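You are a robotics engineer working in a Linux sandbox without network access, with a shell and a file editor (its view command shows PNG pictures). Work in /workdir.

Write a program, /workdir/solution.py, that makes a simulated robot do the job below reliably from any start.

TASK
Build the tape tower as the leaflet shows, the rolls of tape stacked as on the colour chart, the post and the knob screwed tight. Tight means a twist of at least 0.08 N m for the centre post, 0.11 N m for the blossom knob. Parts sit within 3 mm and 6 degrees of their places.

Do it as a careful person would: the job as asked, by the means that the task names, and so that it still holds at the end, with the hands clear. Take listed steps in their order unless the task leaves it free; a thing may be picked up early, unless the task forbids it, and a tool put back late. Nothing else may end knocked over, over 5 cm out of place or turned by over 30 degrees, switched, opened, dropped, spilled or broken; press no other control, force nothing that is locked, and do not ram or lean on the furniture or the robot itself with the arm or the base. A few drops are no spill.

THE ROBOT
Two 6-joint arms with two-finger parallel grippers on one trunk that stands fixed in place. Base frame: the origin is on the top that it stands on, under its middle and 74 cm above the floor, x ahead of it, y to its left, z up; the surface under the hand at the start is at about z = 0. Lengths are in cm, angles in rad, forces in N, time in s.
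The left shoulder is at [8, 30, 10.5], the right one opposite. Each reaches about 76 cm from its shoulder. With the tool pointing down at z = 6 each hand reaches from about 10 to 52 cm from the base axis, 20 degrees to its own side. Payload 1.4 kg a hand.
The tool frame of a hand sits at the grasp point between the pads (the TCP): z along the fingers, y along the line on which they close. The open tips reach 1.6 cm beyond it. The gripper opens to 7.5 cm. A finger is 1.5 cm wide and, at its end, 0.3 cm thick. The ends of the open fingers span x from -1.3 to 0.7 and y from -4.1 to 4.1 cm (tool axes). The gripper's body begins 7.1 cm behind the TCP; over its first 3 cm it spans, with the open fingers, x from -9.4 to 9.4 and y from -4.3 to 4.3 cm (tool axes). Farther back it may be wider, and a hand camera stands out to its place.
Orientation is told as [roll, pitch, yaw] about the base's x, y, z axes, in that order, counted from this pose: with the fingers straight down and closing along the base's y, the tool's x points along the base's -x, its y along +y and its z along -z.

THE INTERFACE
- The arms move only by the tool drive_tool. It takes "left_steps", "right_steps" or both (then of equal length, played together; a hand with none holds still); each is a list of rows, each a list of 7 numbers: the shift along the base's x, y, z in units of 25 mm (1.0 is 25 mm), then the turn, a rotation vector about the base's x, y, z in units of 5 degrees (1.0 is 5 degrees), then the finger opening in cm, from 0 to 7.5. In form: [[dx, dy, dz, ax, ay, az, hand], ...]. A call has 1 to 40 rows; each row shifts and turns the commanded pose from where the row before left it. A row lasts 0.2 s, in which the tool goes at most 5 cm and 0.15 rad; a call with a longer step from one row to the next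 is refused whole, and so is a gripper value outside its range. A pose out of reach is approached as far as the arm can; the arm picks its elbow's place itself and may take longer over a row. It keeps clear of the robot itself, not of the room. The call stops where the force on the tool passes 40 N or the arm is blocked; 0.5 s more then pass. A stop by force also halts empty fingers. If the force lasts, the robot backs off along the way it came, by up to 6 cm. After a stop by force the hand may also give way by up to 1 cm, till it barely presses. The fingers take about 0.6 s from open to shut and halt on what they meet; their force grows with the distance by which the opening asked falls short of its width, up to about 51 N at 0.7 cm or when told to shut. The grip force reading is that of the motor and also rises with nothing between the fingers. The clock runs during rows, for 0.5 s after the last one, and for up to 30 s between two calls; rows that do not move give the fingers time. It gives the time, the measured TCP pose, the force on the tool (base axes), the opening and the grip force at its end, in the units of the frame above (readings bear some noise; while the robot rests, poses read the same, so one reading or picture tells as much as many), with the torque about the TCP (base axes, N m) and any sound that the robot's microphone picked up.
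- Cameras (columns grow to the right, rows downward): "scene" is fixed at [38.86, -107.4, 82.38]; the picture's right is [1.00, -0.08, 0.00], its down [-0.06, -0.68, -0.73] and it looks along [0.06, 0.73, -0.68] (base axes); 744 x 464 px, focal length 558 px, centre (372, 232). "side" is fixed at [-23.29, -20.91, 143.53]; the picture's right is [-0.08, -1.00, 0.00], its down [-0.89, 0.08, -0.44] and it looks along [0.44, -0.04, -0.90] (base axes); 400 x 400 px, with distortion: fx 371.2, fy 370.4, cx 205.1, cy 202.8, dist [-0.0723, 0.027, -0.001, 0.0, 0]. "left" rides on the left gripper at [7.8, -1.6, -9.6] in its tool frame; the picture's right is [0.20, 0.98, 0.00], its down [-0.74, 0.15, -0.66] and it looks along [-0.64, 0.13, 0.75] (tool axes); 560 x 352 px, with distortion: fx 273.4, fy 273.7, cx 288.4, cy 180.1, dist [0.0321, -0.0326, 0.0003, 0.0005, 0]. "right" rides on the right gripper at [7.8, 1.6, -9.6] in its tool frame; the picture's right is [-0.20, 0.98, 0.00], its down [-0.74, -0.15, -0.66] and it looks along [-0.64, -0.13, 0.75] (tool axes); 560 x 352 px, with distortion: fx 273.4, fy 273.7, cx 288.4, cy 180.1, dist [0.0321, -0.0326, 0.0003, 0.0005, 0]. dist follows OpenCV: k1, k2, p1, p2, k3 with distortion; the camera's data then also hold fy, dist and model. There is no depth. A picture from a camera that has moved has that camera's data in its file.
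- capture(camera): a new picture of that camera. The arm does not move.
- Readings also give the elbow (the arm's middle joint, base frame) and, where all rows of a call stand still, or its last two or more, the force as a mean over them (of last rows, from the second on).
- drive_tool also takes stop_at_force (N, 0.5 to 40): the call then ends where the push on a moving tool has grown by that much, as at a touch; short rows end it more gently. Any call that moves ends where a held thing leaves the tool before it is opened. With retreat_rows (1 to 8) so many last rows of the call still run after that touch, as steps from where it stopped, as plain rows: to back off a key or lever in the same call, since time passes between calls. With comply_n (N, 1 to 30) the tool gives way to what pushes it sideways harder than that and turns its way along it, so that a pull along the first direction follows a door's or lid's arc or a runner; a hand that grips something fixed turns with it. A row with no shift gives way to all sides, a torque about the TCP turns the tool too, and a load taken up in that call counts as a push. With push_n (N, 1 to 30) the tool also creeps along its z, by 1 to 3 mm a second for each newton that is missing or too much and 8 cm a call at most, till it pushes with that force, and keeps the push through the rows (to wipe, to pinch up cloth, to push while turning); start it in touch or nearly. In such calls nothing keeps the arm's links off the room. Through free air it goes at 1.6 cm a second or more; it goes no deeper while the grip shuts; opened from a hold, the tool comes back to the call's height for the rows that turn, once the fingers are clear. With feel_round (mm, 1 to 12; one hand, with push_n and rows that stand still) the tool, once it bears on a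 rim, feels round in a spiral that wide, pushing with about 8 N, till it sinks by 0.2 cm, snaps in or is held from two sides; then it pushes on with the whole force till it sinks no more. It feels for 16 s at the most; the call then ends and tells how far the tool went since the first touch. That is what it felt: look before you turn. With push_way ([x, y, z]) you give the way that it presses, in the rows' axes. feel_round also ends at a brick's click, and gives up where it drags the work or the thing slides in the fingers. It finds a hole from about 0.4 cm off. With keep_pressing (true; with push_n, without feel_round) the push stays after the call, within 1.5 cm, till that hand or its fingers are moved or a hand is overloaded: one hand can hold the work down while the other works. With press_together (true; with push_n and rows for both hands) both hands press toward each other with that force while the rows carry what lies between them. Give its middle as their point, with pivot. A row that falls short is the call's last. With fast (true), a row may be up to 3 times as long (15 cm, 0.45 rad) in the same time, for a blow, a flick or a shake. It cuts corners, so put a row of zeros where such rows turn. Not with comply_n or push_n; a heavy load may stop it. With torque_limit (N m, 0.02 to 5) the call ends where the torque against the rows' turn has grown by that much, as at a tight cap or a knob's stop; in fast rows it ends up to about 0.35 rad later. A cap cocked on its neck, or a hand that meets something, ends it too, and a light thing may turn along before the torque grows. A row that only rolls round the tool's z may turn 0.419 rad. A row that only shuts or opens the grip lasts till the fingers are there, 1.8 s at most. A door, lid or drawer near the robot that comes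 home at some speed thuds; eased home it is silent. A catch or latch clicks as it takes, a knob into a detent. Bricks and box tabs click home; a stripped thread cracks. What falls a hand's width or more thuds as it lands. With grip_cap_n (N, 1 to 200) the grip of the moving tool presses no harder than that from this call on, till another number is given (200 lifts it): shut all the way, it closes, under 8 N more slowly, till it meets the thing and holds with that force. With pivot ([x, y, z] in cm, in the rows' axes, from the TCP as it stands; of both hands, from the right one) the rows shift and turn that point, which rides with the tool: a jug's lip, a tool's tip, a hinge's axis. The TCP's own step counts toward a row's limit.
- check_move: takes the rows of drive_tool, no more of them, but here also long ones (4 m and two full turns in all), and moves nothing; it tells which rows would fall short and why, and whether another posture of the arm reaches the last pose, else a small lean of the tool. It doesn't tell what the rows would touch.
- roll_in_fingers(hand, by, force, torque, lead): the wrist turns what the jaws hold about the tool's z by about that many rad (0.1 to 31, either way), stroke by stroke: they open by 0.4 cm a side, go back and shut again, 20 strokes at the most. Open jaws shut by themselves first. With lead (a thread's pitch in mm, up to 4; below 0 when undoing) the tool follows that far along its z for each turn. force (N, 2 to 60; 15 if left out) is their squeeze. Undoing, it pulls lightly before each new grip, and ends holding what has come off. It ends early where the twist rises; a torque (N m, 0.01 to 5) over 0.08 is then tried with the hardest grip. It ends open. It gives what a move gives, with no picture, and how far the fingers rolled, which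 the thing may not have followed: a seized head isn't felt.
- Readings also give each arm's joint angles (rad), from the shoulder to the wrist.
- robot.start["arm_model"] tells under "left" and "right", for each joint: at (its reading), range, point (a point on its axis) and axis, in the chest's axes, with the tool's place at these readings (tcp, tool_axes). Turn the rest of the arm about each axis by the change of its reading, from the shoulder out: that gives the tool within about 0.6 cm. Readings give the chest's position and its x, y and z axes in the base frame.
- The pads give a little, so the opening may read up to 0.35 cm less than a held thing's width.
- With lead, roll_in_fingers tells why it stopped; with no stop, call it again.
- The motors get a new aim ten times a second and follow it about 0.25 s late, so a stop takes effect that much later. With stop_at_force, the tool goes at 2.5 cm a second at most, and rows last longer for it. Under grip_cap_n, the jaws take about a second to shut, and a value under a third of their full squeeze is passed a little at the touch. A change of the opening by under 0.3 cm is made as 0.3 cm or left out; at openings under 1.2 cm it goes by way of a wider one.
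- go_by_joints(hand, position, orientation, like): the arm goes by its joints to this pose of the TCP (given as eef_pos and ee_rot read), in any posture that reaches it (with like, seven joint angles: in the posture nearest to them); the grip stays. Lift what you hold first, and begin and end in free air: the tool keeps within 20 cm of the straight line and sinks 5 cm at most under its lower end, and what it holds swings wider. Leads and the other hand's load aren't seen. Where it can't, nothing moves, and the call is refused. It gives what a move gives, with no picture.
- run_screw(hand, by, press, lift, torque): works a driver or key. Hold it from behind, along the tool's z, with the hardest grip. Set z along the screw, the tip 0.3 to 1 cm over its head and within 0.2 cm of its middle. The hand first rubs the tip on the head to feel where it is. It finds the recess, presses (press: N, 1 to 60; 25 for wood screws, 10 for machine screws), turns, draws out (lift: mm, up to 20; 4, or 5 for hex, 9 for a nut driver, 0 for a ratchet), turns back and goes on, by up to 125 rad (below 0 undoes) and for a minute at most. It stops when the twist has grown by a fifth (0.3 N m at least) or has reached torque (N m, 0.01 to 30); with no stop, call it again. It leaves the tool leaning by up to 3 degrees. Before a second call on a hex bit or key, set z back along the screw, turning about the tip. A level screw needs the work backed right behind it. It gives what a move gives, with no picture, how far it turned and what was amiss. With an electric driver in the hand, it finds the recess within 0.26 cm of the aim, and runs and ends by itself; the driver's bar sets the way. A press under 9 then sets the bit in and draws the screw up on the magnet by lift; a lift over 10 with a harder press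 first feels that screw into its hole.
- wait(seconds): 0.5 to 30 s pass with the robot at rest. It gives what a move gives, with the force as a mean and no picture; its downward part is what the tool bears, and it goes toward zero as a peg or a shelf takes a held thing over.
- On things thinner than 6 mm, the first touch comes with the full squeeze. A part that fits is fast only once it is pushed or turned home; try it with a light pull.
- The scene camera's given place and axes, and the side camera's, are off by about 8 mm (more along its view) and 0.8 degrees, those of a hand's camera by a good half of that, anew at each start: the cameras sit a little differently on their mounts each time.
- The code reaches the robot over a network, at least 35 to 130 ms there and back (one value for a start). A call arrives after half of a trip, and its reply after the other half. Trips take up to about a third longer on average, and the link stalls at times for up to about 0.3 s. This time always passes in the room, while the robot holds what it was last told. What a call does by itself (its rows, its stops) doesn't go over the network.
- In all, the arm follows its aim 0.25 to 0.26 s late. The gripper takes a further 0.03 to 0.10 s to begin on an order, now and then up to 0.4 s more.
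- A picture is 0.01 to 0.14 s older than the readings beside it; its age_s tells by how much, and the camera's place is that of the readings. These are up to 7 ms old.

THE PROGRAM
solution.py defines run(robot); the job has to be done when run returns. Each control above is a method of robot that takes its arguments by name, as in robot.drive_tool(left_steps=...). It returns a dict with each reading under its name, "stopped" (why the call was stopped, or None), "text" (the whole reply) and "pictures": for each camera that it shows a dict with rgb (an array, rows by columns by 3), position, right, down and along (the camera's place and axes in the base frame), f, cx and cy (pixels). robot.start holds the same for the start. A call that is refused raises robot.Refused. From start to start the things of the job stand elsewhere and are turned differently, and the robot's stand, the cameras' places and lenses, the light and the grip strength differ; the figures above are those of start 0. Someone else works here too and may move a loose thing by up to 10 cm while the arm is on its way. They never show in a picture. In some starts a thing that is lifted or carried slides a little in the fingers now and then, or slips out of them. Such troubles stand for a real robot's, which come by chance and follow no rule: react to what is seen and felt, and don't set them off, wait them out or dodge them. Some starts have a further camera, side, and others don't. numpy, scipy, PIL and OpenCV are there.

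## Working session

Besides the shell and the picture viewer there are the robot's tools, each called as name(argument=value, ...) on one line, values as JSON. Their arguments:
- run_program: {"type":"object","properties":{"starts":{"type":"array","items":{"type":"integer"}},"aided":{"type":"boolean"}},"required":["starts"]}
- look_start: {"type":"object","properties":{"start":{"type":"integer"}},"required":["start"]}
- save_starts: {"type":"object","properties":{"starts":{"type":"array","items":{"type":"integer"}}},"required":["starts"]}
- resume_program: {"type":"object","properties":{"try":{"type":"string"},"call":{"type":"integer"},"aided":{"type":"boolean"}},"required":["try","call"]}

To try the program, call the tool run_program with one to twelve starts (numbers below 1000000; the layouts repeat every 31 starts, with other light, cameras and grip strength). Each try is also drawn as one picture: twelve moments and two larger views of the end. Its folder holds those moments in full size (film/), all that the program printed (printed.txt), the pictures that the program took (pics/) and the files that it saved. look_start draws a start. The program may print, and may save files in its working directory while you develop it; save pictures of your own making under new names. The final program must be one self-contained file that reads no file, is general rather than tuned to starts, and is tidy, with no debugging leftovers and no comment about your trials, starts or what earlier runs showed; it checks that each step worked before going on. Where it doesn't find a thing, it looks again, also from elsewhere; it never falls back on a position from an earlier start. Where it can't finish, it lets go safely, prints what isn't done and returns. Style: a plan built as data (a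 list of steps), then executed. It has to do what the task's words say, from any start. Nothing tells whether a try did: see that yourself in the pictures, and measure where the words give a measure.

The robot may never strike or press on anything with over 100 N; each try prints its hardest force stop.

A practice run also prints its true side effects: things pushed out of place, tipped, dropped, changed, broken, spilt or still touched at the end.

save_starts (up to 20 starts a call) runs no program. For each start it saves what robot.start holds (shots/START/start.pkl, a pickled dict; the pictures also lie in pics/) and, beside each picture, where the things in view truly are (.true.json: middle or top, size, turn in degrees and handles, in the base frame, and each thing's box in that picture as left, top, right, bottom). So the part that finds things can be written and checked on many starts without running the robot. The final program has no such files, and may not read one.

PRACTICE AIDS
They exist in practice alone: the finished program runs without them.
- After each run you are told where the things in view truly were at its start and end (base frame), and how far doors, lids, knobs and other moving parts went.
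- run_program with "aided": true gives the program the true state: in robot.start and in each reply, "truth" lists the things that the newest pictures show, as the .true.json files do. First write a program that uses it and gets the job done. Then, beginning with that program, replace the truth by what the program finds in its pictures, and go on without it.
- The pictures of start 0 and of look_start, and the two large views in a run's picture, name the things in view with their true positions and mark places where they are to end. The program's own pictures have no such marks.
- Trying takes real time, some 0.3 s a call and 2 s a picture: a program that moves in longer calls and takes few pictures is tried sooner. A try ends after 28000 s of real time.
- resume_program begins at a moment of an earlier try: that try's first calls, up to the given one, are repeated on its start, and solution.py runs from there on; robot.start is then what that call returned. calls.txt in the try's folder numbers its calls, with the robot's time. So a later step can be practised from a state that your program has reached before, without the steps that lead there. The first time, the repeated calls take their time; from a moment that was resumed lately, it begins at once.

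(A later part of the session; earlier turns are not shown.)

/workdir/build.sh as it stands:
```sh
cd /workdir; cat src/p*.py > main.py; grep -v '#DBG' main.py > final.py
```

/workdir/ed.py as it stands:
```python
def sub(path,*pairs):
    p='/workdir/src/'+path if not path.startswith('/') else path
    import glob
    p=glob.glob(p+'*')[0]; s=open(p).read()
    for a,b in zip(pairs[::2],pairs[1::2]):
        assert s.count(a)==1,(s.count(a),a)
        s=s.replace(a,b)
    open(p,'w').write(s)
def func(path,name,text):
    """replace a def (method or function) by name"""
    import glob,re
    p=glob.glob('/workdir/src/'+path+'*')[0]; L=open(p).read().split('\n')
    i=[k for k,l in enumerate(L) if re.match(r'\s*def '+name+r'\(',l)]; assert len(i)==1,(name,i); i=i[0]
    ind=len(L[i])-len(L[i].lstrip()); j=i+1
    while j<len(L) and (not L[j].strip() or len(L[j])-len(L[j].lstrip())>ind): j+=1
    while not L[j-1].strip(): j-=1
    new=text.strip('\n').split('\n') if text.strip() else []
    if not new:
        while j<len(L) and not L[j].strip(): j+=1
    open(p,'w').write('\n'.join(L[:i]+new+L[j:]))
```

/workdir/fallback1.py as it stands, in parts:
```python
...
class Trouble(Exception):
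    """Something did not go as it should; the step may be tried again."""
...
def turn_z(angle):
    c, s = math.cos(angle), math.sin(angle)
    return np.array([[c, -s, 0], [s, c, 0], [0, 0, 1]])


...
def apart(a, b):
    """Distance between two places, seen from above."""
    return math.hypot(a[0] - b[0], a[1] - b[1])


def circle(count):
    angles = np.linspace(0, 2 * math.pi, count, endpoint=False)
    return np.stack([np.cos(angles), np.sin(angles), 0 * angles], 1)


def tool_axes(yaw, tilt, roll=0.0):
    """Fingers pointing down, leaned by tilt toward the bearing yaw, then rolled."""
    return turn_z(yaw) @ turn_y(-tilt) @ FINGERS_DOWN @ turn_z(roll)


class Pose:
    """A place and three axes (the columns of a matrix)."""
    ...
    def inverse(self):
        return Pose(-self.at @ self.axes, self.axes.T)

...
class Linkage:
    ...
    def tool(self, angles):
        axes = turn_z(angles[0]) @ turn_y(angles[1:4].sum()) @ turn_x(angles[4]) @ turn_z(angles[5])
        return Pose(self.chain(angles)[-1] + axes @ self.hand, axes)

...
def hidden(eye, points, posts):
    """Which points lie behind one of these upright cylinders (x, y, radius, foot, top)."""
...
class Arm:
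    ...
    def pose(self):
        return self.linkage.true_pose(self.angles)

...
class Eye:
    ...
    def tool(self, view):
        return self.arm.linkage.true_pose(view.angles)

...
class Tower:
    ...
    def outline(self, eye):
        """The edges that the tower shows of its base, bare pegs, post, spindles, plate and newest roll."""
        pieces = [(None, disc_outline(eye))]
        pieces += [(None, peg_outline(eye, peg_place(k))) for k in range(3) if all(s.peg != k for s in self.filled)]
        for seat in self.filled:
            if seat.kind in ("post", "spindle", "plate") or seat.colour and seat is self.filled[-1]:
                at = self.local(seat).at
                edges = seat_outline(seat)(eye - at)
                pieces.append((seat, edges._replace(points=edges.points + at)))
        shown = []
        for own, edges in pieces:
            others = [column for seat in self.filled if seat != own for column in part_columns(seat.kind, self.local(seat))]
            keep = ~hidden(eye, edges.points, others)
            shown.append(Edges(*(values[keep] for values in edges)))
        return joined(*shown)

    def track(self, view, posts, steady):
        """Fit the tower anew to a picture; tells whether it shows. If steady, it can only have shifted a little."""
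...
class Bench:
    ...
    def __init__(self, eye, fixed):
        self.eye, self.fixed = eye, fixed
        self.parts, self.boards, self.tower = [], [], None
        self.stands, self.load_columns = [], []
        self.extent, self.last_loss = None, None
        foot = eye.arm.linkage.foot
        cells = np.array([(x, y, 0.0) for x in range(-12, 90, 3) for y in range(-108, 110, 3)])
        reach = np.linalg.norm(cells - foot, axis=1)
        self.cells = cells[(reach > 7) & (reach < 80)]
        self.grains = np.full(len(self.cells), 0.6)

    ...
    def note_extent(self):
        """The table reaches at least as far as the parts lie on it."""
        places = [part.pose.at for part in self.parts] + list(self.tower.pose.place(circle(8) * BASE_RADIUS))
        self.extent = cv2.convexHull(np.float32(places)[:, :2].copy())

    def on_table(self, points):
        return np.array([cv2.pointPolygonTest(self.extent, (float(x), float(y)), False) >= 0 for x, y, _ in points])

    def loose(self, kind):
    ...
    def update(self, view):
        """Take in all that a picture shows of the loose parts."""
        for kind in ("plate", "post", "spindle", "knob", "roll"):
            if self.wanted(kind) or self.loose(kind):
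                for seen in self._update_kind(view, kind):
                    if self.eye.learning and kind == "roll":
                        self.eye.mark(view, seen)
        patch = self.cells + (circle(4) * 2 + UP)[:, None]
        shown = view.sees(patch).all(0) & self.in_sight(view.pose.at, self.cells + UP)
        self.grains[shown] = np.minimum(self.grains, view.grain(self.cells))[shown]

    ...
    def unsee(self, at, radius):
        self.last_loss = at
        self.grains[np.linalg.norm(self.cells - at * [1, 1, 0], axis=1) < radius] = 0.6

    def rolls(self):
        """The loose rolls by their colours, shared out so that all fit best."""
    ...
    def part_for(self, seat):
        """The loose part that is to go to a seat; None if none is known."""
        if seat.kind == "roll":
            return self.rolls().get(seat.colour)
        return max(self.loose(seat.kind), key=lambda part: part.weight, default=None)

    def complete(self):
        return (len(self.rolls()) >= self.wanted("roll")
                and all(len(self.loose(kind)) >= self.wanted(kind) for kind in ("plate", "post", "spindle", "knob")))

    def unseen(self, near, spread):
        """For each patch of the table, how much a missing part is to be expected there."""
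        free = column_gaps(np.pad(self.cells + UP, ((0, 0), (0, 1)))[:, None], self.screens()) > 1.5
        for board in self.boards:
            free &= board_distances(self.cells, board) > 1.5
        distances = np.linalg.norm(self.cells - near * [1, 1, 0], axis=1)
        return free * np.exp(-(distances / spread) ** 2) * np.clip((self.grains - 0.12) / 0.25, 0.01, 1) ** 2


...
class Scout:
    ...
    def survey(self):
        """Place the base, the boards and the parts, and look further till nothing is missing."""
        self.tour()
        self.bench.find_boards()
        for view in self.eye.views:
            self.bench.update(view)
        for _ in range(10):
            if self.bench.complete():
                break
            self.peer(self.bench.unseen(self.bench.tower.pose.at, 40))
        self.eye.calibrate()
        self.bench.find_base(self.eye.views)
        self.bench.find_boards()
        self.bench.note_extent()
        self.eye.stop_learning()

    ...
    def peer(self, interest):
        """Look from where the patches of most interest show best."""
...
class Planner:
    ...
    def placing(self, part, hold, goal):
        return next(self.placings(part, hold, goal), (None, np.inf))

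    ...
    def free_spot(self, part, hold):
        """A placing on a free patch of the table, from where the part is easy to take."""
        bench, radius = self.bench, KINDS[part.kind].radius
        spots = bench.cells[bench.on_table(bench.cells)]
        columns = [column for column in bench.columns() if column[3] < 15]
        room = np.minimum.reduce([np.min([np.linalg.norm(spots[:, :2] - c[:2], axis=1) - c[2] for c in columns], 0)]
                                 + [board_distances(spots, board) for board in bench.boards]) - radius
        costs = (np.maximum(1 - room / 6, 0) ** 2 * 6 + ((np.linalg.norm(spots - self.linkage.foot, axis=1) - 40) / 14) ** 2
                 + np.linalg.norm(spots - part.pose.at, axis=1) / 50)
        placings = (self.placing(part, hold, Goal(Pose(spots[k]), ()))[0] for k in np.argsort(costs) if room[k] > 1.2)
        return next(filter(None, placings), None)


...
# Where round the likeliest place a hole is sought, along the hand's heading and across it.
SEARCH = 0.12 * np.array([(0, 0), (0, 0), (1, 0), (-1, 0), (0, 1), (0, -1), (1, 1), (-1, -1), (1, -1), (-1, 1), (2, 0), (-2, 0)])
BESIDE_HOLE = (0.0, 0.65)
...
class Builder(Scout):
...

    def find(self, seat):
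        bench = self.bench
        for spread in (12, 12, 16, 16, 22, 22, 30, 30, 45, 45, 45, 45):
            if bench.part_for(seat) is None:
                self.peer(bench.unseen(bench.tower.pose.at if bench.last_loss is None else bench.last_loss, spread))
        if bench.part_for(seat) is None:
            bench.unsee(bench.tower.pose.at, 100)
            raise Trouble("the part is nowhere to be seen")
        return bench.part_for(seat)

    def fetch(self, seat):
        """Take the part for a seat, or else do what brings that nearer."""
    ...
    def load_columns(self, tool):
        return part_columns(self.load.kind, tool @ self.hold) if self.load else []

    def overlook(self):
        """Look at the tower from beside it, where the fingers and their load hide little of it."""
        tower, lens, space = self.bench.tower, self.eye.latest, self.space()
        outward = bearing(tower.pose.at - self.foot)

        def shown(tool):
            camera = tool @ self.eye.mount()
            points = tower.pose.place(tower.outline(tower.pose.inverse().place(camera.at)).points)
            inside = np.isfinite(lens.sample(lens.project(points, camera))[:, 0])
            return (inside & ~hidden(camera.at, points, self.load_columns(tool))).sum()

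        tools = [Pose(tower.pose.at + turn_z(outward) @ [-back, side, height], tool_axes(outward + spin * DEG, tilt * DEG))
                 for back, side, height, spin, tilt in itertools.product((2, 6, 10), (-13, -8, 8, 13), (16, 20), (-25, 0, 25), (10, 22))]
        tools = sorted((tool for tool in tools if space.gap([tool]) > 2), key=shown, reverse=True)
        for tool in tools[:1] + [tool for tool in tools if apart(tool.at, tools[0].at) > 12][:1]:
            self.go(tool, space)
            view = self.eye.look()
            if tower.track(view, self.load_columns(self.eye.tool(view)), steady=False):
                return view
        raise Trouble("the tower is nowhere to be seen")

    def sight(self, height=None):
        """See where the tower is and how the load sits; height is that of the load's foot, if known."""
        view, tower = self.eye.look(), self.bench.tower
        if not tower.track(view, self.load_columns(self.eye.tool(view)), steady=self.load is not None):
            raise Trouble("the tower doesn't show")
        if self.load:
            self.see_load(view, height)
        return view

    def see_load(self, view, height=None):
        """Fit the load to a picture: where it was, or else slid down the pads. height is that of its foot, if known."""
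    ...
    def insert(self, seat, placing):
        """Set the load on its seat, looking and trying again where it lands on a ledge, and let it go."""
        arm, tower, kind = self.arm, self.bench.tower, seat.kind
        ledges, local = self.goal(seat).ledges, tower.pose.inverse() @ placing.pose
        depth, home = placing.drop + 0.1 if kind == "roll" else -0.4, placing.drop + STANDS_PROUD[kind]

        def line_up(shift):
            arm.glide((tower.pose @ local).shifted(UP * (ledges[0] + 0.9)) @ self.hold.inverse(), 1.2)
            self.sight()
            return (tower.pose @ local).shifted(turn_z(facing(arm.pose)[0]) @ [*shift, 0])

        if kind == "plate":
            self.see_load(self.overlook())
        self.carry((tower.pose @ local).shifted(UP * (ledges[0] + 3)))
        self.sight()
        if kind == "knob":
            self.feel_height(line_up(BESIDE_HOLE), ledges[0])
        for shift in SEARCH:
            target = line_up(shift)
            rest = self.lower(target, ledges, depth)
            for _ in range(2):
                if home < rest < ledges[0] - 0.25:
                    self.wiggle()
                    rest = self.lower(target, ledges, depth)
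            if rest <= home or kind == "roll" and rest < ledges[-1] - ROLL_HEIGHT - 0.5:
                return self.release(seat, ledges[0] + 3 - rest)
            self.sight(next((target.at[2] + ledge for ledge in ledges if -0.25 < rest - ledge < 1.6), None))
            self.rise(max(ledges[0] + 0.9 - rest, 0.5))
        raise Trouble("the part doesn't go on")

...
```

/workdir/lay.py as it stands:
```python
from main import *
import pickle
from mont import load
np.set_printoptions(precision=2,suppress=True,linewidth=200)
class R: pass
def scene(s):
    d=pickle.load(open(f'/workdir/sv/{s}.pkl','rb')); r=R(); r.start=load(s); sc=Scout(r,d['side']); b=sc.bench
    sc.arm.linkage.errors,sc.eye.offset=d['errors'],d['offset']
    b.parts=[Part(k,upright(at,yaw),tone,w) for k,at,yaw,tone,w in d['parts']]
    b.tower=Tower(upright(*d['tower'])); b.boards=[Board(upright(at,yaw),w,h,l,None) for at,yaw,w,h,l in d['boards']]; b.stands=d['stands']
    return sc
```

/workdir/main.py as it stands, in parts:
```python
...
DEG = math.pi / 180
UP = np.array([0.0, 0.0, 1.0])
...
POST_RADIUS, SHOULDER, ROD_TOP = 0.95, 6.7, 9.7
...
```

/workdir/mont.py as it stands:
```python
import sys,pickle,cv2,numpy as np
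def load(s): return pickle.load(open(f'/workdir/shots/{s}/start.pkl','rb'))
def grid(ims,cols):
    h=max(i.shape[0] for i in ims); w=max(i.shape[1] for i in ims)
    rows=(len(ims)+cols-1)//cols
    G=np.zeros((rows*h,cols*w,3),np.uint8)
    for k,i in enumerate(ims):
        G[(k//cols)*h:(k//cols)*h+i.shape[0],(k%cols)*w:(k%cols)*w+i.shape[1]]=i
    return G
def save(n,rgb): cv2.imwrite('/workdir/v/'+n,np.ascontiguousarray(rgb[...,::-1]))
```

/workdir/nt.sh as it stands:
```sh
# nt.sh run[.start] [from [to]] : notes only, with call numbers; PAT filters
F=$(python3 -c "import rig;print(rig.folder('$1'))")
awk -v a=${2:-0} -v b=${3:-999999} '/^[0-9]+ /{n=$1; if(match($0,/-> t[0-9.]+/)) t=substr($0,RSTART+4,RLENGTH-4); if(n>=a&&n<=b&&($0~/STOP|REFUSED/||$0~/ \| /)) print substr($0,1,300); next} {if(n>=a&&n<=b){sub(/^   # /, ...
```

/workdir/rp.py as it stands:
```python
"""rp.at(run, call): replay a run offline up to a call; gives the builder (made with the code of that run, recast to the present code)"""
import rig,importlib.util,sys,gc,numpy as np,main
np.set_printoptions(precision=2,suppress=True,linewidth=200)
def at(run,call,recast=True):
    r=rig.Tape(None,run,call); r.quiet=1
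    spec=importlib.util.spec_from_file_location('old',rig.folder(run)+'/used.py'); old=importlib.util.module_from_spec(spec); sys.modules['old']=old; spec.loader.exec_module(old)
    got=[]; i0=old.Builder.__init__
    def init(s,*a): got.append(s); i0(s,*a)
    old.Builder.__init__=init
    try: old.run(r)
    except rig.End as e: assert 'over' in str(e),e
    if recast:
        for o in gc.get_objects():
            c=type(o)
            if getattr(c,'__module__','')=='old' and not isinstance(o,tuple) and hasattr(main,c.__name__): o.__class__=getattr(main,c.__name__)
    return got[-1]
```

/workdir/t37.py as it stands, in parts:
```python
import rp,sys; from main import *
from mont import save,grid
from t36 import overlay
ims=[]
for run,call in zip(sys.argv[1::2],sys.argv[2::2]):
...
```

```bash
cd /workdir && cat > /tmp/e.py <<'EOF'
from ed import *
sub('p5', '''        patch = self.cells + (circle(4) * 2 + UP)[:, None]
''', '''        patch = self.cells + np.r_[circle(4) * 2 + UP, [UP * SHOULDER]][:, None]
''', '''    def on_table(self, points):
        return np.array([cv2.pointPolygonTest(self.extent, (float(x), float(y)), False) >= 0 for x, y, _ in points])
''', '', '''        self.extent = cv2.convexHull(np.float32(places)[:, :2].copy())
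''', '''        hull = cv2.convexHull(np.float32(places)[:, :2].copy())
        self.beyond = np.array([max(0, -cv2.pointPolygonTest(hull, (x, y), True)) for x, y, _ in self.cells])
''', '''"""The table reaches at least as far as the parts lie on it."""''', '''"""Note how far each patch is beyond where the parts lie; so far at least does the table reach."""''',
'''        self.extent, self.last_loss = None, None''', '''        self.beyond, self.last_loss = None, None''',
'''        return free * np.exp(-(distances / spread) ** 2) * np.clip((self.grains - 0.12) / 0.25, 0.01, 1) ** 2''',
'''        chance = np.exp(-(distances / spread) ** 2 - (self.beyond / 18) ** 2)
        return free * chance * np.clip((self.grains - 0.12) / 0.25, 0.01, 1) ** 2''',
'''its base, bare pegs, post, spindles, plate and newest roll."""''', '''its base, bare pegs, post, spindles, and its plate or else its topmost rolls."""''',
'''        for seat in self.filled:
            if seat.kind in ("post", "spindle", "plate") or seat.colour and seat is self.filled[-1]:
''', '''        covered = any(seat.kind == "plate" for seat in self.filled)
        topmost = {seat.peg: seat for seat in self.filled if seat.colour and not covered}
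        for seat in self.filled:
            if seat.kind in ("post", "spindle", "plate") or seat in topmost.values():
''')
sub('p6', '''        for _ in range(10):
            if self.bench.complete():
                break
            self.peer(self.bench.unseen(self.bench.tower.pose.at, 40))''', '''        for _ in range(14):
            if self.bench.complete():
                break
            self.bench.note_extent()
            self.peer(self.bench.unseen(self.bench.tower.pose.at, 50))''')
sub('p7', "bench.cells[bench.on_table(bench.cells)]", "bench.cells[bench.beyond == 0]")
func('p8', 'find', '''
    def find(self, seat):
        """The part for a seat. If none is known, it is sought ever farther round where one was last missed."""
        bench = self.bench
        for spread in np.geomspace(11, 80, 24):
            if bench.part_for(seat):
                return bench.part_for(seat)
            self.peer(bench.unseen(bench.tower.pose.at if bench.last_loss is None else bench.last_loss, spread))
        bench.unsee(bench.tower.pose.at, 100)
        raise Trouble("the part is nowhere to be seen")
''')
sub('p8', '''SEARCH = 0.12 * np.array([(0, 0), (0, 0), (1, 0), (-1, 0), (0, 1), (0, -1), (1, 1), (-1, -1), (1, -1), (-1, 1), (2, 0), (-2, 0)])''',
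'''SEARCH = 0.06 * np.array([(-1, 0), (-1, 0), (-3, 0), (1, 0), (-5, 0), (-1, 2), (-1, -2), (-3, -2), (-3, 2), (1, 2), (1, -2),
                          (3, 0), (-7, 0), (-5, 2), (-5, -2), (-1, 4), (-1, -4), (5, 0)])''')
sub('p8', '''    def overlook(self):
        """Look at the tower from beside it, where the fingers and their load hide little of it."""''',
'''    def overlook(self, axes=None):
        """Look at the tower from beside it, where the hand and its load hide little of it, if possible with these axes."""''',
'''            return (inside & ~hidden(camera.at, points, self.load_columns(tool))).sum()

        tools = [Pose(tower.pose.at + turn_z(outward) @ [-back, side, height], tool_axes(outward + spin * DEG, tilt * DEG))
                 for back, side, height, spin, tilt in itertools.product((2, 6, 10), (-13, -8, 8, 13), (16, 20), (-25, 0, 25), (10, 22))]
''', '''            return (inside & ~hidden(camera.at, points, self.load_columns(tool))).sum() * (2 if tool.axes is axes else 1)

        turns = [tool_axes(outward + spin * DEG, tilt * DEG) for spin in (-25, 0, 25) for tilt in (10, 22)] + [axes]
        tools = [Pose(tower.pose.at + turn_z(outward) @ [-back, side, height], each) for each in turns if each is not None
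                 for back, side, height in itertools.product((2, 6, 10), (-13, -8, 8, 13), (16, 20))]
''', '''            self.see_load(self.overlook())''', '''            self.see_load(self.overlook((placing.pose @ self.hold.inverse()).axes))''',
'''        if not tower.track(view, self.load_columns(self.eye.tool(view)), steady=self.load is not None):
            raise Trouble("the tower doesn't show")
''', '''        shown = tower.track(view, self.load_columns(self.eye.tool(view)), steady=self.load is not None)
        if not shown and not (self.load and self.load.kind == "plate"):
            raise Trouble("the tower doesn't show")
''', '''"""See where the tower is and how the load sits; height is that of the load's foot, if known."""''',
'''"""See where the tower is, unless the plate hides it, and how the load sits; height is that of its foot, if known."""''')
EOF
PYTHONPATH=/workdir python3 /tmp/e.py; sh build.sh; python3 t37.py 39.50 713 39.42 792 39.42 790 | grep -v Trouble; cat t30.py; sh nt.sh 36.49 | tail -20
```

```text
[ 0.26 -0.07  0.01] (0.782608695652174, 36)
[ 0.09  0.06 -0.01] (0.6470588235294118, 44)
[ 0.07  0.03 -0.02] (0.6447368421052632, 49)
from lay import *
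import sys,time
for s in map(int,sys.argv[1:]):
    sc=scene(s); b=sc.bench; P=Planner(b); out=[]; t=time.time()
    if s==5: b.parts.append(Part('spindle',upright([13.7,34.6,0])))
    for st in make_plan():
        if st.action is not Builder.install: continue
        seat=st.seat; part=b.part_for(seat)
        if part is None: out.append('MISSING '+seat.kind); b.tower.filled.append(seat); continue
        r=apart(part.pose.at,sc.foot); goal=Goal(b.tower.place(seat),[h-seat.height for h in LEDGES[seat.kind]])
        if next(P.grasps(part,goal),None) is None:
            g=next(P.grasps(part,None),None)
            h=None if g else next((x for k in HOOKS.get(part.kind,()) for x in P.hauls(part,k)),None)
            out.append('%s@%.0f:%s'%(seat.colour or part.kind,r,'t%.0f o%.1f'%(facing(g.tool)[1]/DEG,g.opening) if g else 'haul t%.0f d%.0f %s'%(math.acos(-h[0].axes[2,2])/DEG,length(h[1]),'BORE' if apart(h[0].at,sc.foot)<r else '') if h else 'NONE'))
        b.parts.remove(part); b.tower.filled.append(seat)
    print(s,' | '.join(out),'%.0fs'%(time.time()-t),flush=True)
351 tower [.06 . -.01] .0 z -.09 .41 39
351 inhand [-.02 .05 -.01] [-.3 .4 .] .72 67
353 tower [.03 .01 -.02] -.0 z -.11 .45 45
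353 inhand [.01 -.01 -.01] [-.2 0 0] .74 69
368 REST orange .14 [. .]
371 tower [.07 -.09 -.13] .6 z -.23 .57 56
371 CONFIRM orange [-.02 .02 .1] .0 .67 28
371 DONE stack the orange roll at the back left
371 TROUBLE stack the yellow roll at the back left the part can't be reached
374 overlook [40.54 21.85 -.23] 15.0 .68 160
374 TROUBLE stack the yellow roll at the back left the part can't be reached
377 overlook [40.63 21.97 -.19] 15.1 .73 173
377 TROUBLE stack the yellow roll at the back left the part can't be reached
380 overlook [40.63 22. -.17] 15.2 .73 173
380 TROUBLE stack the yellow roll at the back left the part can't be reached
383 overlook [40.55 21.85 -.19] 15.1 .75 179
383 TROUBLE stack the yellow roll at the back left the part can't be reached
386 overlook [40.62 21.83 -.13] 15.2 .72 173
386 TROUBLE stack the yellow roll at the back left the part can't be reached
389 overlook [40.63 21.83 -.15] 15.0 .72 171
```

```bash
cd /workdir && cat > t40.py <<'EOF'
from lay import *
for s in range(31):
    sc=scene(s); b=sc.bench; f=sc.foot; o=f*[1,-1,1]
    far=[(p.kind,p.pose.at[:2].round(0).tolist(),round(apart(p.pose.at,f),1),round(apart(p.pose.at,o),1)) for p in b.parts if apart(p.pose.at,f)>68]
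    if far: print(s,sc.arm.side,b.tower.pose.at[:2].round(0),far)
L=sc.arm.linkage; print(L.links,L.hand,L.shoulder,np.degrees(L.limits).round())
EOF
python3 t40.py; python3 - <<'EOF'
import cv2,numpy as np
from mont import save,grid
ims=[cv2.imread(f'/workdir/shots/{s}/pics/000_scene.png')[...,::-1] for s in (9,18)]
save('a.png',grid(ims,2))
EOF
```

```text
9 left [39. 22.] [('spindle', [80.0, 37.0], 74.5, 99.8)]
13 right [ 41. -21.] [('roll', [73.0, -47.0], 68.7, 101.5)]
18 left [40. 22.] [('roll', [81.0, 35.0], 75.5, 99.5)]
27 left [42. 22.] [('roll', [74.0, 44.0], 69.9, 100.8)]
28 right [ 41. -21.] [('roll', [74.0, -38.0], 68.9, 96.6)]
29 right [ 39. -21.] [('plate', [74.0, -41.0], 68.8, 98.0)]
[26.408320658459147, 25.219131626604433, 7.398783479992735] [ 4.4  -0.   16.63] (2.000024999843752, np.float64(10.5)) [[-148.  173.]
 [ -88.  118.]
 [ -12.  161.]
 [ -74.  102.]
 [ -88.   88.]
 [-118.  118.]]
```

View /workdir/v/a.png

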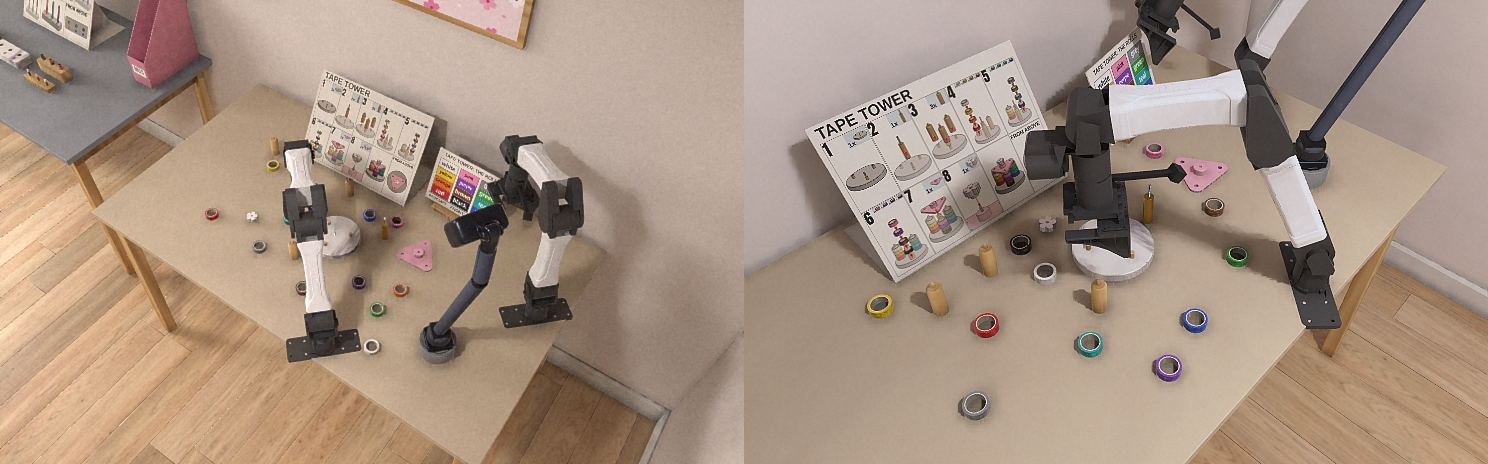

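run_program(starts=[43,50,51,52,53,54,56,57])

```text
start 43: the program ran to its end; ended at 527 s after 331 calls; force stops 0; side effects: none; picture: runs/040_start43/film.png
truly, at the start (base frame, cm): wooden spindle middle [23.7, -11.3, 3.8], turned 135.0 degrees; wooden spindle middle [17.2, -4.0, 3.8], turned -123.0 degrees; wooden spindle middle [1.7, -8.9, 3.8], turned -88.0 degrees; red tape roll middle [20.1, -19.7, 0.8], turned 120.0 degrees; orange tape roll middle [41.9, -35.9, 0.8], turned -37.0 degrees; yellow tape roll middle [41.6, -11.0, 0.8], turned -22.0 degrees; white tape roll middle [64.8, -49.6, 0.8], turned -68.0 degrees; blue tape roll middle [39.8, -43.7, 0.8], turned -165.0 degrees; teal tape roll middle [30.4, -37.2, 0.8], turned 161.0 degrees; green tape roll middle [48.7, -15.7, 0.8], turned 41.0 degrees; grey tape roll middle [32.6, 2.4, 0.8], turned 115.0 degrees; black tape roll middle [8.0, 10.5, 0.8], turned -21.0 degrees; brown tape roll middle [33.5, -48.0, 0.8], turned 168.0 degrees; purple tape roll middle [13.9, 3.2, 0.8], turned -60.0 degrees; pink tape roll middle [67.7, -41.2, 0.8], turned -166.0 degrees; pink top plate middle [59.1, -29.6, 1.0], turned 127.0 degrees
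truly, at the end (base frame, cm): wooden spindle middle [39.2, -23.2, 5.8], turned 102.0 degrees; wooden spindle middle [33.4, -17.3, 5.8], turned -149.0 degrees; wooden spindle middle [1.7, -8.9, 3.8], turned -88.0 degrees; red tape roll middle [20.1, -19.7, 0.8], turned 120.0 degrees; orange tape roll middle [41.9, -35.9, 0.8], turned -37.0 degrees; yellow tape roll middle [41.6, -11.0, 0.8], turned -22.0 degrees; white tape roll middle [64.8, -49.6, 0.8], turned -68.0 degrees; blue tape roll middle [39.8, -43.7, 0.8], turned -165.0 degrees; teal tape roll middle [30.4, -37.2, 0.8], turned 161.0 degrees; green tape roll middle [48.7, -15.7, 0.8], turned 41.0 degrees; grey tape roll middle [32.6, 2.4, 0.8], turned 115.0 degrees; black tape roll middle [8.0, 10.5, 0.8], turned -21.0 degrees; brown tape roll middle [33.5, -48.0, 0.8], turned 168.0 degrees; purple tape roll middle [13.9, 3.2, 0.8], turned -60.0 degrees; pink tape roll middle [67.7, -41.2, 0.8], turned -166.0 degrees; pink top plate middle [59.1, -29.6, 1.0], turned 127.0 degrees
Trouble while trying to set a spindle on the front peg: the part can't be reached
Trouble while trying to set a spindle on the front peg: the part can't be reached
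Trouble while trying to set a spindle on the front peg: the part can't be reached
Trouble while trying to set a spindle on the front peg: the part can't be reached
Trouble while trying to set a spindle on the front peg: the part can't be reached
Trouble while trying to set a spindle on the front peg: the part can't be reached
Not done: set a spindle on the front peg
Not done: stack the red roll at the back left
Not done: stack the orange roll at the back left
Not done: stack the yellow roll at the back left
Not done: stack the white roll at the back left
Not done: stack the blue roll at the back right
Not done: stack the teal roll at the back right
Not done: stack the green roll at the back right
Not done: stack the grey roll at the back right
Not done: stack the black roll at the front
Not done: stack the brown roll at the front
Not done: stack the purple roll at the front
Not done: stack the pink roll at the front
Not done: put the top plate on
Not done: set the blossom knob on the post
Not done: screw the blossom knob tight
Not done: take the hand clear

start 50: the program ran to its end; ended at 1142 s after 1011 calls; force stops 0; side effects: none; picture: runs/040_start50/film.png
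truly, at the start (base frame, cm): wooden spindle middle [44.7, -14.9, 3.8], turned 26.0 degrees; wooden spindle middle [29.0, -7.1, 3.8], turned 75.0 degrees; wooden spindle middle [18.8, 2.5, 3.8], turned -38.0 degrees; red tape roll middle [13.4, -9.6, 0.8], turned 140.0 degrees; orange tape roll middle [28.2, -61.2, 0.8], turned 68.0 degrees; yellow tape roll middle [32.8, -1.6, 0.8], turned 65.0 degrees; white tape roll middle [27.9, -41.5, 0.8], turned -69.0 degrees; blue tape roll middle [40.6, -59.9, 0.8], turned 1.0 degrees; teal tape roll middle [47.1, -23.6, 0.8], turned -65.0 degrees; green tape roll middle [49.5, -47.9, 0.8], turned -179.0 degrees; grey tape roll middle [18.2, -35.0, 0.8], turned -47.0 degrees; black tape roll middle [31.7, -14.3, 0.8], turned 71.0 degrees; brown tape roll middle [40.8, -48.8, 0.8], turned -134.0 degrees; purple tape roll middle [21.1, -8.4, 0.8], turned 131.0 degrees; pink tape roll middle [57.1, -57.9, 0.8], turned 134.0 degrees; pink top plate middle [57.8, -37.1, 1.0], turned 146.0 degrees
truly, at the end (base frame, cm): wooden spindle middle [31.2, -32.3, 5.8], turned 13.0 degrees; wooden spindle middle [39.2, -30.2, 5.8], turned 29.0 degrees; wooden spindle middle [33.4, -24.3, 5.8], turned -96.0 degrees; red tape roll middle [33.4, -24.3, 2.8], turned 125.0 degrees; orange tape roll middle [33.4, -24.3, 4.3], turned -179.0 degrees; yellow tape roll middle [33.4, -24.2, 5.8], turned 75.0 degrees; white tape roll middle [33.5, -24.2, 7.3], turned 2.0 degrees; blue tape roll middle [39.0, -30.2, 2.8], turned 42.0 degrees; teal tape roll middle [39.3, -30.2, 4.3], turned -59.0 degrees; green tape roll middle [39.3, -30.1, 5.8], turned -156.0 degrees; grey tape roll middle [39.2, -30.1, 7.3], turned 19.0 degrees; black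 tape roll middle [31.3, -32.3, 2.8], turned 62.0 degrees; brown tape roll middle [31.3, -32.3, 4.3], turned -81.0 degrees; purple tape roll middle [31.3, -32.3, 5.8], turned 98.0 degrees; pink tape roll middle [31.3, -32.4, 7.3], turned 158.0 degrees; pink top plate middle [34.3, -27.7, 9.7], turned -166.0 degrees
The tape tower is built.

start 51: the program ran to its end; ended at 1123 s after 1057 calls; force stops 0; side effects: none; picture: runs/040_start51/film.png
truly, at the start (base frame, cm): wooden spindle middle [28.1, 9.6, 3.8], turned -61.0 degrees; wooden spindle middle [61.1, -18.8, 3.8], turned 131.0 degrees; wooden spindle middle [30.9, -11.9, 3.8], turned 159.0 degrees; red tape roll middle [32.9, -35.3, 0.8], turned -145.0 degrees; orange tape roll middle [65.7, -33.6, 0.8], turned 48.0 degrees; yellow tape roll middle [24.6, -18.2, 0.8], turned -19.0 degrees; white tape roll middle [59.9, -26.9, 0.8], turned 169.0 degrees; blue tape roll middle [54.2, -11.2, 0.8], turned -62.0 degrees; teal tape roll middle [21.8, -30.5, 0.8], turned -68.0 degrees; green tape roll middle [52.7, -36.7, 0.8], turned 37.0 degrees; grey tape roll middle [37.4, -2.1, 0.8], turned 76.0 degrees; black tape roll middle [19.3, -10.2, 0.8], turned 135.0 degrees; brown tape roll middle [41.4, -54.7, 0.8], turned 170.0 degrees; purple tape roll middle [25.8, -5.0, 0.8], turned -121.0 degrees; pink tape roll middle [26.2, -38.4, 0.8], turned -25.0 degrees; pink top plate middle [73.7, -44.5, 1.0], turned 65.0 degrees
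truly, at the end (base frame, cm): wooden spindle middle [46.3, -23.3, 5.8], turned -117.0 degrees; wooden spindle middle [38.2, -24.9, 5.8], turned 138.0 degrees; wooden spindle middle [40.8, -17.0, 5.8], turned 170.0 degrees; red tape roll middle [40.8, -17.0, 2.8], turned -72.0 degrees; orange tape roll middle [40.8, -17.1, 4.3], turned 24.0 degrees; yellow tape roll middle [40.9, -17.0, 5.8], turned -6.0 degrees; white tape roll middle [40.8, -17.0, 7.3], turned -162.0 degrees; blue tape roll middle [46.3, -23.3, 2.8], turned -62.0 degrees; teal tape roll middle [46.4, -23.3, 4.3], turned -30.0 degrees; green tape roll middle [46.4, -23.2, 5.8], turned 51.0 degrees; grey tape roll middle [46.4, -23.2, 7.3], turned 26.0 degrees; black tape roll middle [38.3, -24.9, 2.8], turned 99.0 degrees; brown tape roll middle [38.3, -24.9, 4.3], turned -119.0 degrees; purple tape roll middle [38.3, -25.0, 5.8], turned -153.0 degrees; pink tape roll middle [38.3, -24.9, 7.3], turned 4.0 degrees; pink top plate middle [42.9, -22.2, 9.7], turned 71.0 degrees
Trouble while trying to stack the green roll at the back right: the tower doesn't show
The tape tower is built.

start 52: the program ran to its end; ended at 1200 s after 1029 calls; force stops 0; side effects: none; picture: runs/040_start52/film.png
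truly, at the start (base frame, cm): wooden spindle middle [43.8, -1.0, 3.8], turned -178.0 degrees; wooden spindle middle [30.6, 36.8, 3.8], turned 124.0 degrees; wooden spindle middle [46.4, 43.1, 3.8], turned 2.0 degrees; red tape roll middle [23.6, 52.2, 0.8], turned -140.0 degrees; orange tape roll middle [40.0, 5.1, 0.8], turned 89.0 degrees; yellow tape roll middle [22.8, 43.8, 0.8], turned -170.0 degrees; white tape roll middle [27.9, -5.1, 0.8], turned -93.0 degrees; blue tape roll middle [15.8, 13.1, 0.8], turned 155.0 degrees; teal tape roll middle [37.5, 38.2, 0.8], turned 161.0 degrees; green tape roll middle [22.9, -20.9, 0.8], turned 81.0 degrees; grey tape roll middle [42.4, 30.8, 0.8], turned 165.0 degrees; black tape roll middle [43.4, 14.6, 0.8], turned 102.0 degrees; brown tape roll middle [15.5, 5.4, 0.8], turned -67.0 degrees; purple tape roll middle [16.2, 25.1, 0.8], turned 47.0 degrees; pink tape roll middle [8.5, 2.8, 0.8], turned -81.0 degrees; pink top plate middle [40.6, -14.9, 1.0], turned 110.0 degrees
truly, at the end (base frame, cm): wooden spindle middle [24.1, 20.0, 5.8], turned -168.0 degrees; wooden spindle middle [31.4, 24.2, 5.8], turned 109.0 degrees; wooden spindle middle [31.3, 15.9, 5.8], turned -43.0 degrees; red tape roll middle [31.2, 24.2, 2.8], turned -176.0 degrees; orange tape roll middle [31.2, 24.1, 4.3], turned 142.0 degrees; yellow tape roll middle [31.3, 24.1, 5.8], turned 149.0 degrees; white tape roll middle [31.3, 24.2, 7.3], turned -31.0 degrees; blue tape roll middle [31.3, 15.7, 2.8], turned 172.0 degrees; teal tape roll middle [31.2, 15.8, 4.3], turned 116.0 degrees; green tape roll middle [31.2, 15.9, 5.8], turned 124.0 degrees; grey tape roll middle [31.2, 15.8, 7.3], turned 133.0 degrees; black tape roll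 middle [24.1, 20.0, 2.8], turned 155.0 degrees; brown tape roll middle [24.2, 20.0, 4.3], turned -9.0 degrees; purple tape roll middle [24.3, 20.0, 5.8], turned 15.0 degrees; pink tape roll middle [24.1, 20.1, 7.3], turned 126.0 degrees; pink top plate middle [29.6, 21.1, 9.7], turned 150.0 degrees
The tape tower is built.

start 53: the program ran to its end; ended at 1650 s after 1203 calls; force stops 0; side effects: none; picture: runs/040_start53/film.png
truly, at the start (base frame, cm): wooden spindle middle [27.2, -34.0, 3.8], turned -141.0 degrees; wooden spindle middle [31.2, -10.5, 3.8], turned -99.0 degrees; wooden spindle middle [29.6, -4.1, 3.8], turned 2.0 degrees; red tape roll middle [22.3, -24.8, 0.8], turned -103.0 degrees; orange tape roll middle [53.1, -14.8, 0.8], turned 27.0 degrees; yellow tape roll middle [27.9, -17.6, 0.8], turned 113.0 degrees; white tape roll middle [58.0, -50.5, 0.8], turned -13.0 degrees; blue tape roll middle [50.8, -37.5, 0.8], turned 142.0 degrees; teal tape roll middle [17.0, 9.6, 0.8], turned -23.0 degrees; green tape roll middle [62.1, -31.0, 0.8], turned 149.0 degrees; grey tape roll middle [13.3, 1.6, 0.8], turned -17.0 degrees; black tape roll middle [28.1, 2.4, 0.8], turned -135.0 degrees; brown tape roll middle [65.5, -20.0, 0.8], turned -47.0 degrees; purple tape roll middle [23.1, -8.1, 0.8], turned -178.0 degrees; pink tape roll middle [44.3, -40.5, 0.8], turned 81.0 degrees; pink top plate middle [68.6, -44.6, 1.0], turned 137.0 degrees
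truly, at the end (base frame, cm): wooden spindle middle [46.4, -23.1, 5.8], turned -124.0 degrees; wooden spindle middle [40.7, -17.1, 5.8], turned -120.0 degrees; wooden spindle middle [38.3, -25.0, 5.8], turned -67.0 degrees; red tape roll middle [40.6, -16.9, 2.8], turned -43.0 degrees; orange tape roll middle [40.5, -17.0, 4.3], turned 88.0 degrees; yellow tape roll middle [40.7, -17.0, 5.8], turned 132.0 degrees; white tape roll middle [40.6, -17.1, 7.3], turned 12.0 degrees; blue tape roll middle [46.3, -23.0, 2.8], turned 158.0 degrees; teal tape roll middle [46.4, -23.1, 4.3], turned -91.0 degrees; green tape roll middle [46.4, -23.1, 5.8], turned 158.0 degrees; grey tape roll middle [46.4, -23.1, 7.3], turned -86.0 degrees; black tape roll middle [38.3, -25.1, 2.8], turned 179.0 degrees; brown tape roll middle [38.4, -24.9, 4.3], turned -17.0 degrees; purple tape roll middle [38.4, -25.1, 5.8], turned 154.0 degrees; pink tape roll middle [38.4, -25.0, 7.3], turned 106.0 degrees; pink top plate middle [41.5, -20.6, 9.7], turned -166.0 degrees
Trouble while trying to set a spindle on the front peg: the part is nowhere to be seen
Trouble while trying to set the blossom knob on the post: the part is not at its place
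Trouble while trying to set the blossom knob on the post: the part is nowhere to be seen
Trouble while trying to set the blossom knob on the post: the part is nowhere to be seen
Trouble while trying to set the blossom knob on the post: the part is nowhere to be seen
Trouble while trying to set the blossom knob on the post: the part is nowhere to be seen
Trouble while trying to set the blossom knob on the post: the part is nowhere to be seen
Not done: set the blossom knob on the post
Not done: screw the blossom knob tight
Not done: take the hand clear

start 54: the program ran to its end; ended at 1341 s after 1121 calls; force stops 0; side effects: none; picture: runs/040_start54/film.png
truly, at the start (base frame, cm): wooden spindle middle [48.1, 33.9, 3.8], turned -149.0 degrees; wooden spindle middle [45.0, 4.3, 3.8], turned 167.0 degrees; wooden spindle middle [39.3, 47.5, 3.8], turned 45.0 degrees; red tape roll middle [48.4, 47.6, 0.8], turned 76.0 degrees; orange tape roll middle [11.5, -4.4, 0.8], turned -127.0 degrees; yellow tape roll middle [28.5, 29.2, 0.8], turned 180.0 degrees; white tape roll middle [6.1, -9.5, 0.8], turned -134.0 degrees; blue tape roll middle [21.9, 8.7, 0.8], turned 147.0 degrees; teal tape roll middle [57.3, 27.0, 0.8], turned 50.0 degrees; green tape roll middle [1.4, 13.7, 0.8], turned 79.0 degrees; grey tape roll middle [59.2, 17.1, 0.8], turned 68.0 degrees; black tape roll middle [36.3, 39.6, 0.8], turned 7.0 degrees; brown tape roll middle [7.7, 6.8, 0.8], turned -28.0 degrees; purple tape roll middle [37.9, -2.2, 0.8], turned -137.0 degrees; pink tape roll middle [17.0, 13.0, 0.8], turned 114.0 degrees; pink top plate middle [26.2, -12.4, 1.0], turned 147.0 degrees
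truly, at the end (base frame, cm): wooden spindle middle [33.3, 10.2, 5.8], turned 157.0 degrees; wooden spindle middle [31.2, 18.2, 5.8], turned 159.0 degrees; wooden spindle middle [39.2, 16.1, 5.8], turned -5.0 degrees; red tape roll middle [39.2, 16.0, 2.8], turned 32.0 degrees; orange tape roll middle [39.1, 16.2, 4.3], turned -70.0 degrees; yellow tape roll middle [39.1, 16.3, 5.8], turned 160.0 degrees; white tape roll middle [39.1, 16.1, 7.3], turned -53.0 degrees; blue tape roll middle [33.3, 10.2, 2.8], turned 133.0 degrees; teal tape roll middle [33.3, 10.2, 4.3], turned -10.0 degrees; green tape roll middle [33.2, 10.2, 5.8], turned 102.0 degrees; grey tape roll middle [33.3, 10.2, 7.3], turned 60.0 degrees; black tape roll middle [31.1, 18.3, 2.8], turned -36.0 degrees; brown tape roll middle [31.2, 18.2, 4.3], turned -13.0 degrees; purple tape roll middle [31.1, 18.2, 5.8], turned -116.0 degrees; pink tape roll middle [31.1, 18.2, 7.3], turned 145.0 degrees; pink top plate middle [33.7, 15.7, 9.7], turned -135.0 degrees
Trouble while trying to set the blossom knob on the post: the part doesn't get there
Trouble while trying to set the blossom knob on the post: the part is not at its place
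Trouble while trying to set the blossom knob on the post: row 1 steps farther than a row can; nothing moved
Trouble while trying to set the blossom knob on the post: the arm fell short
Trouble while trying to set the blossom knob on the post: the arm fell short
Trouble while trying to set the blossom knob on the post: the arm fell short
Trouble while trying to get the hand into free air: the arm fell short
Trouble while trying to let go safely: the arm fell short
Not done: set the blossom knob on the post
Not done: screw the blossom knob tight
Not done: take the hand clear

start 56: the program ran to its end; ended at 1183 s after 573 calls; force stops 0; side effects: none; picture: runs/040_start56/film.png
truly, at the start (base frame, cm): wooden spindle middle [31.9, 12.9, 3.8], turned -47.0 degrees; wooden spindle middle [23.4, -17.3, 3.8], turned -114.0 degrees; wooden spindle middle [52.0, -15.8, 3.8], turned 119.0 degrees; red tape roll middle [27.0, -10.0, 0.8], turned 148.0 degrees; orange tape roll middle [30.4, -15.8, 0.8], turned 127.0 degrees; yellow tape roll middle [14.4, -11.0, 0.8], turned -15.0 degrees; white tape roll middle [45.2, -6.4, 0.8], turned 87.0 degrees; blue tape roll middle [60.7, -18.0, 0.8], turned 132.0 degrees; teal tape roll middle [13.7, -0.1, 0.8], turned 60.0 degrees; green tape roll middle [68.2, -51.6, 0.8], turned 17.0 degrees; grey tape roll middle [24.6, -28.9, 0.8], turned 157.0 degrees; black tape roll middle [40.7, 0.1, 0.8], turned 92.0 degrees; brown tape roll middle [41.1, -37.9, 0.8], turned 36.0 degrees; purple tape roll middle [36.5, -9.1, 0.8], turned -87.0 degrees; pink tape roll middle [49.2, -55.9, 0.8], turned -27.0 degrees; pink top plate middle [68.0, -30.7, 1.0], turned 141.0 degrees
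truly, at the end (base frame, cm): wooden spindle middle [46.3, -23.1, 5.8], turned -95.0 degrees; wooden spindle middle [23.4, -17.3, 3.8], turned -114.0 degrees; wooden spindle middle [40.4, -17.3, 5.8], turned -178.0 degrees; red tape roll middle [27.0, -10.0, 0.8], turned 148.0 degrees; orange tape roll middle [30.4, -15.8, 0.8], turned 127.0 degrees; yellow tape roll middle [14.4, -11.0, 0.8], turned -15.0 degrees; white tape roll middle [45.2, -6.4, 0.8], turned 87.0 degrees; blue tape roll middle [60.7, -18.0, 0.8], turned 132.0 degrees; teal tape roll middle [13.7, -0.1, 0.8], turned 60.0 degrees; green tape roll middle [68.2, -51.6, 0.8], turned 17.0 degrees; grey tape roll middle [24.6, -28.9, 0.8], turned 157.0 degrees; black tape roll middle [40.7, 0.1, 0.8], turned 92.0 degrees; brown tape roll middle [41.1, -37.9, 0.8], turned 36.0 degrees; purple tape roll middle [36.5, -9.1, 0.8], turned -87.0 degrees; pink tape roll middle [49.2, -55.9, 0.8], turned -27.0 degrees; pink top plate middle [68.0, -30.7, 1.0], turned 141.0 degrees
Trouble while trying to set a spindle on the front peg: the part is nowhere to be seen
Trouble while trying to set a spindle on the front peg: the part is nowhere to be seen
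Trouble while trying to set a spindle on the front peg: the part is nowhere to be seen
Trouble while trying to set a spindle on the front peg: the part is nowhere to be seen
Trouble while trying to set a spindle on the front peg: the part is nowhere to be seen
Trouble while trying to set a spindle on the front peg: the part can't be reached
Not done: set a spindle on the front peg
Not done: stack the red roll at the back left
Not done: stack the orange roll at the back left
Not done: stack the yellow roll at the back left
Not done: stack the white roll at the back left
Not done: stack the blue roll at the back right
Not done: stack the teal roll at the back right
Not done: stack the green roll at the back right
Not done: stack the grey roll at the back right
Not done: stack the black roll at the front
Not done: stack the brown roll at the front
Not done: stack the purple roll at the front
Not done: stack the pink roll at the front
Not done: put the top plate on
Not done: set the blossom knob on the post
Not done: screw the blossom knob tight
Not done: take the hand clear

start 57: the program ran to its end; ended at 1142 s after 1015 calls; force stops 0; side effects: none; picture: runs/040_start57/film.png
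truly, at the start (base frame, cm): wooden spindle middle [29.3, 8.3, 3.8], turned -142.0 degrees; wooden spindle middle [35.7, 50.7, 3.8], turned -169.0 degrees; wooden spindle middle [25.2, 43.0, 3.8], turned -169.0 degrees; red tape roll middle [13.3, 48.3, 0.8], turned -53.0 degrees; orange tape roll middle [41.7, 10.2, 0.8], turned -87.0 degrees; yellow tape roll middle [28.1, 36.2, 0.8], turned -84.0 degrees; white tape roll middle [43.0, 18.5, 0.8], turned -13.0 degrees; blue tape roll middle [43.7, 30.2, 0.8], turned -65.0 degrees; teal tape roll middle [20.8, 4.5, 0.8], turned -42.0 degrees; green tape roll middle [15.3, -7.1, 0.8], turned -140.0 degrees; grey tape roll middle [43.3, 58.6, 0.8], turned -80.0 degrees; black tape roll middle [37.0, 39.1, 0.8], turned 4.0 degrees; brown tape roll middle [29.6, -7.7, 0.8], turned -143.0 degrees; purple tape roll middle [16.6, 29.9, 0.8], turned -103.0 degrees; pink tape roll middle [26.6, -16.1, 0.8], turned -24.0 degrees; pink top plate middle [39.9, -2.0, 1.0], turned 84.0 degrees
truly, at the end (base frame, cm): wooden spindle middle [31.3, 15.9, 5.8], turned -128.0 degrees; wooden spindle middle [24.2, 20.0, 5.8], turned 146.0 degrees; wooden spindle middle [31.4, 24.2, 5.8], turned 162.0 degrees; red tape roll middle [31.4, 24.2, 2.8], turned -98.0 degrees; orange tape roll middle [31.5, 24.2, 4.3], turned -56.0 degrees; white tape roll middle [31.5, 24.2, 7.3], turned -23.0 degrees; blue tape roll middle [31.3, 15.8, 2.8], turned -93.0 degrees; teal tape roll middle [31.3, 15.9, 4.3], turned -13.0 degrees; green tape roll middle [31.2, 15.9, 5.8], turned -93.0 degrees; grey tape roll middle [31.3, 15.8, 7.3], turned -144.0 degrees; black tape roll middle [24.0, 20.1, 2.8], turned -37.0 degrees; brown tape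 roll middle [24.0, 20.0, 4.3], turned -114.0 degrees; purple tape roll middle [24.2, 20.1, 5.8], turned 96.0 degrees; pink tape roll middle [24.2, 20.1, 7.3], turned 15.0 degrees; pink top plate middle [29.6, 21.1, 9.7], turned 149.0 degrees; centre post middle [29.0, 20.0, 6.9], turned -79.0 degrees
The tape tower is built.
```

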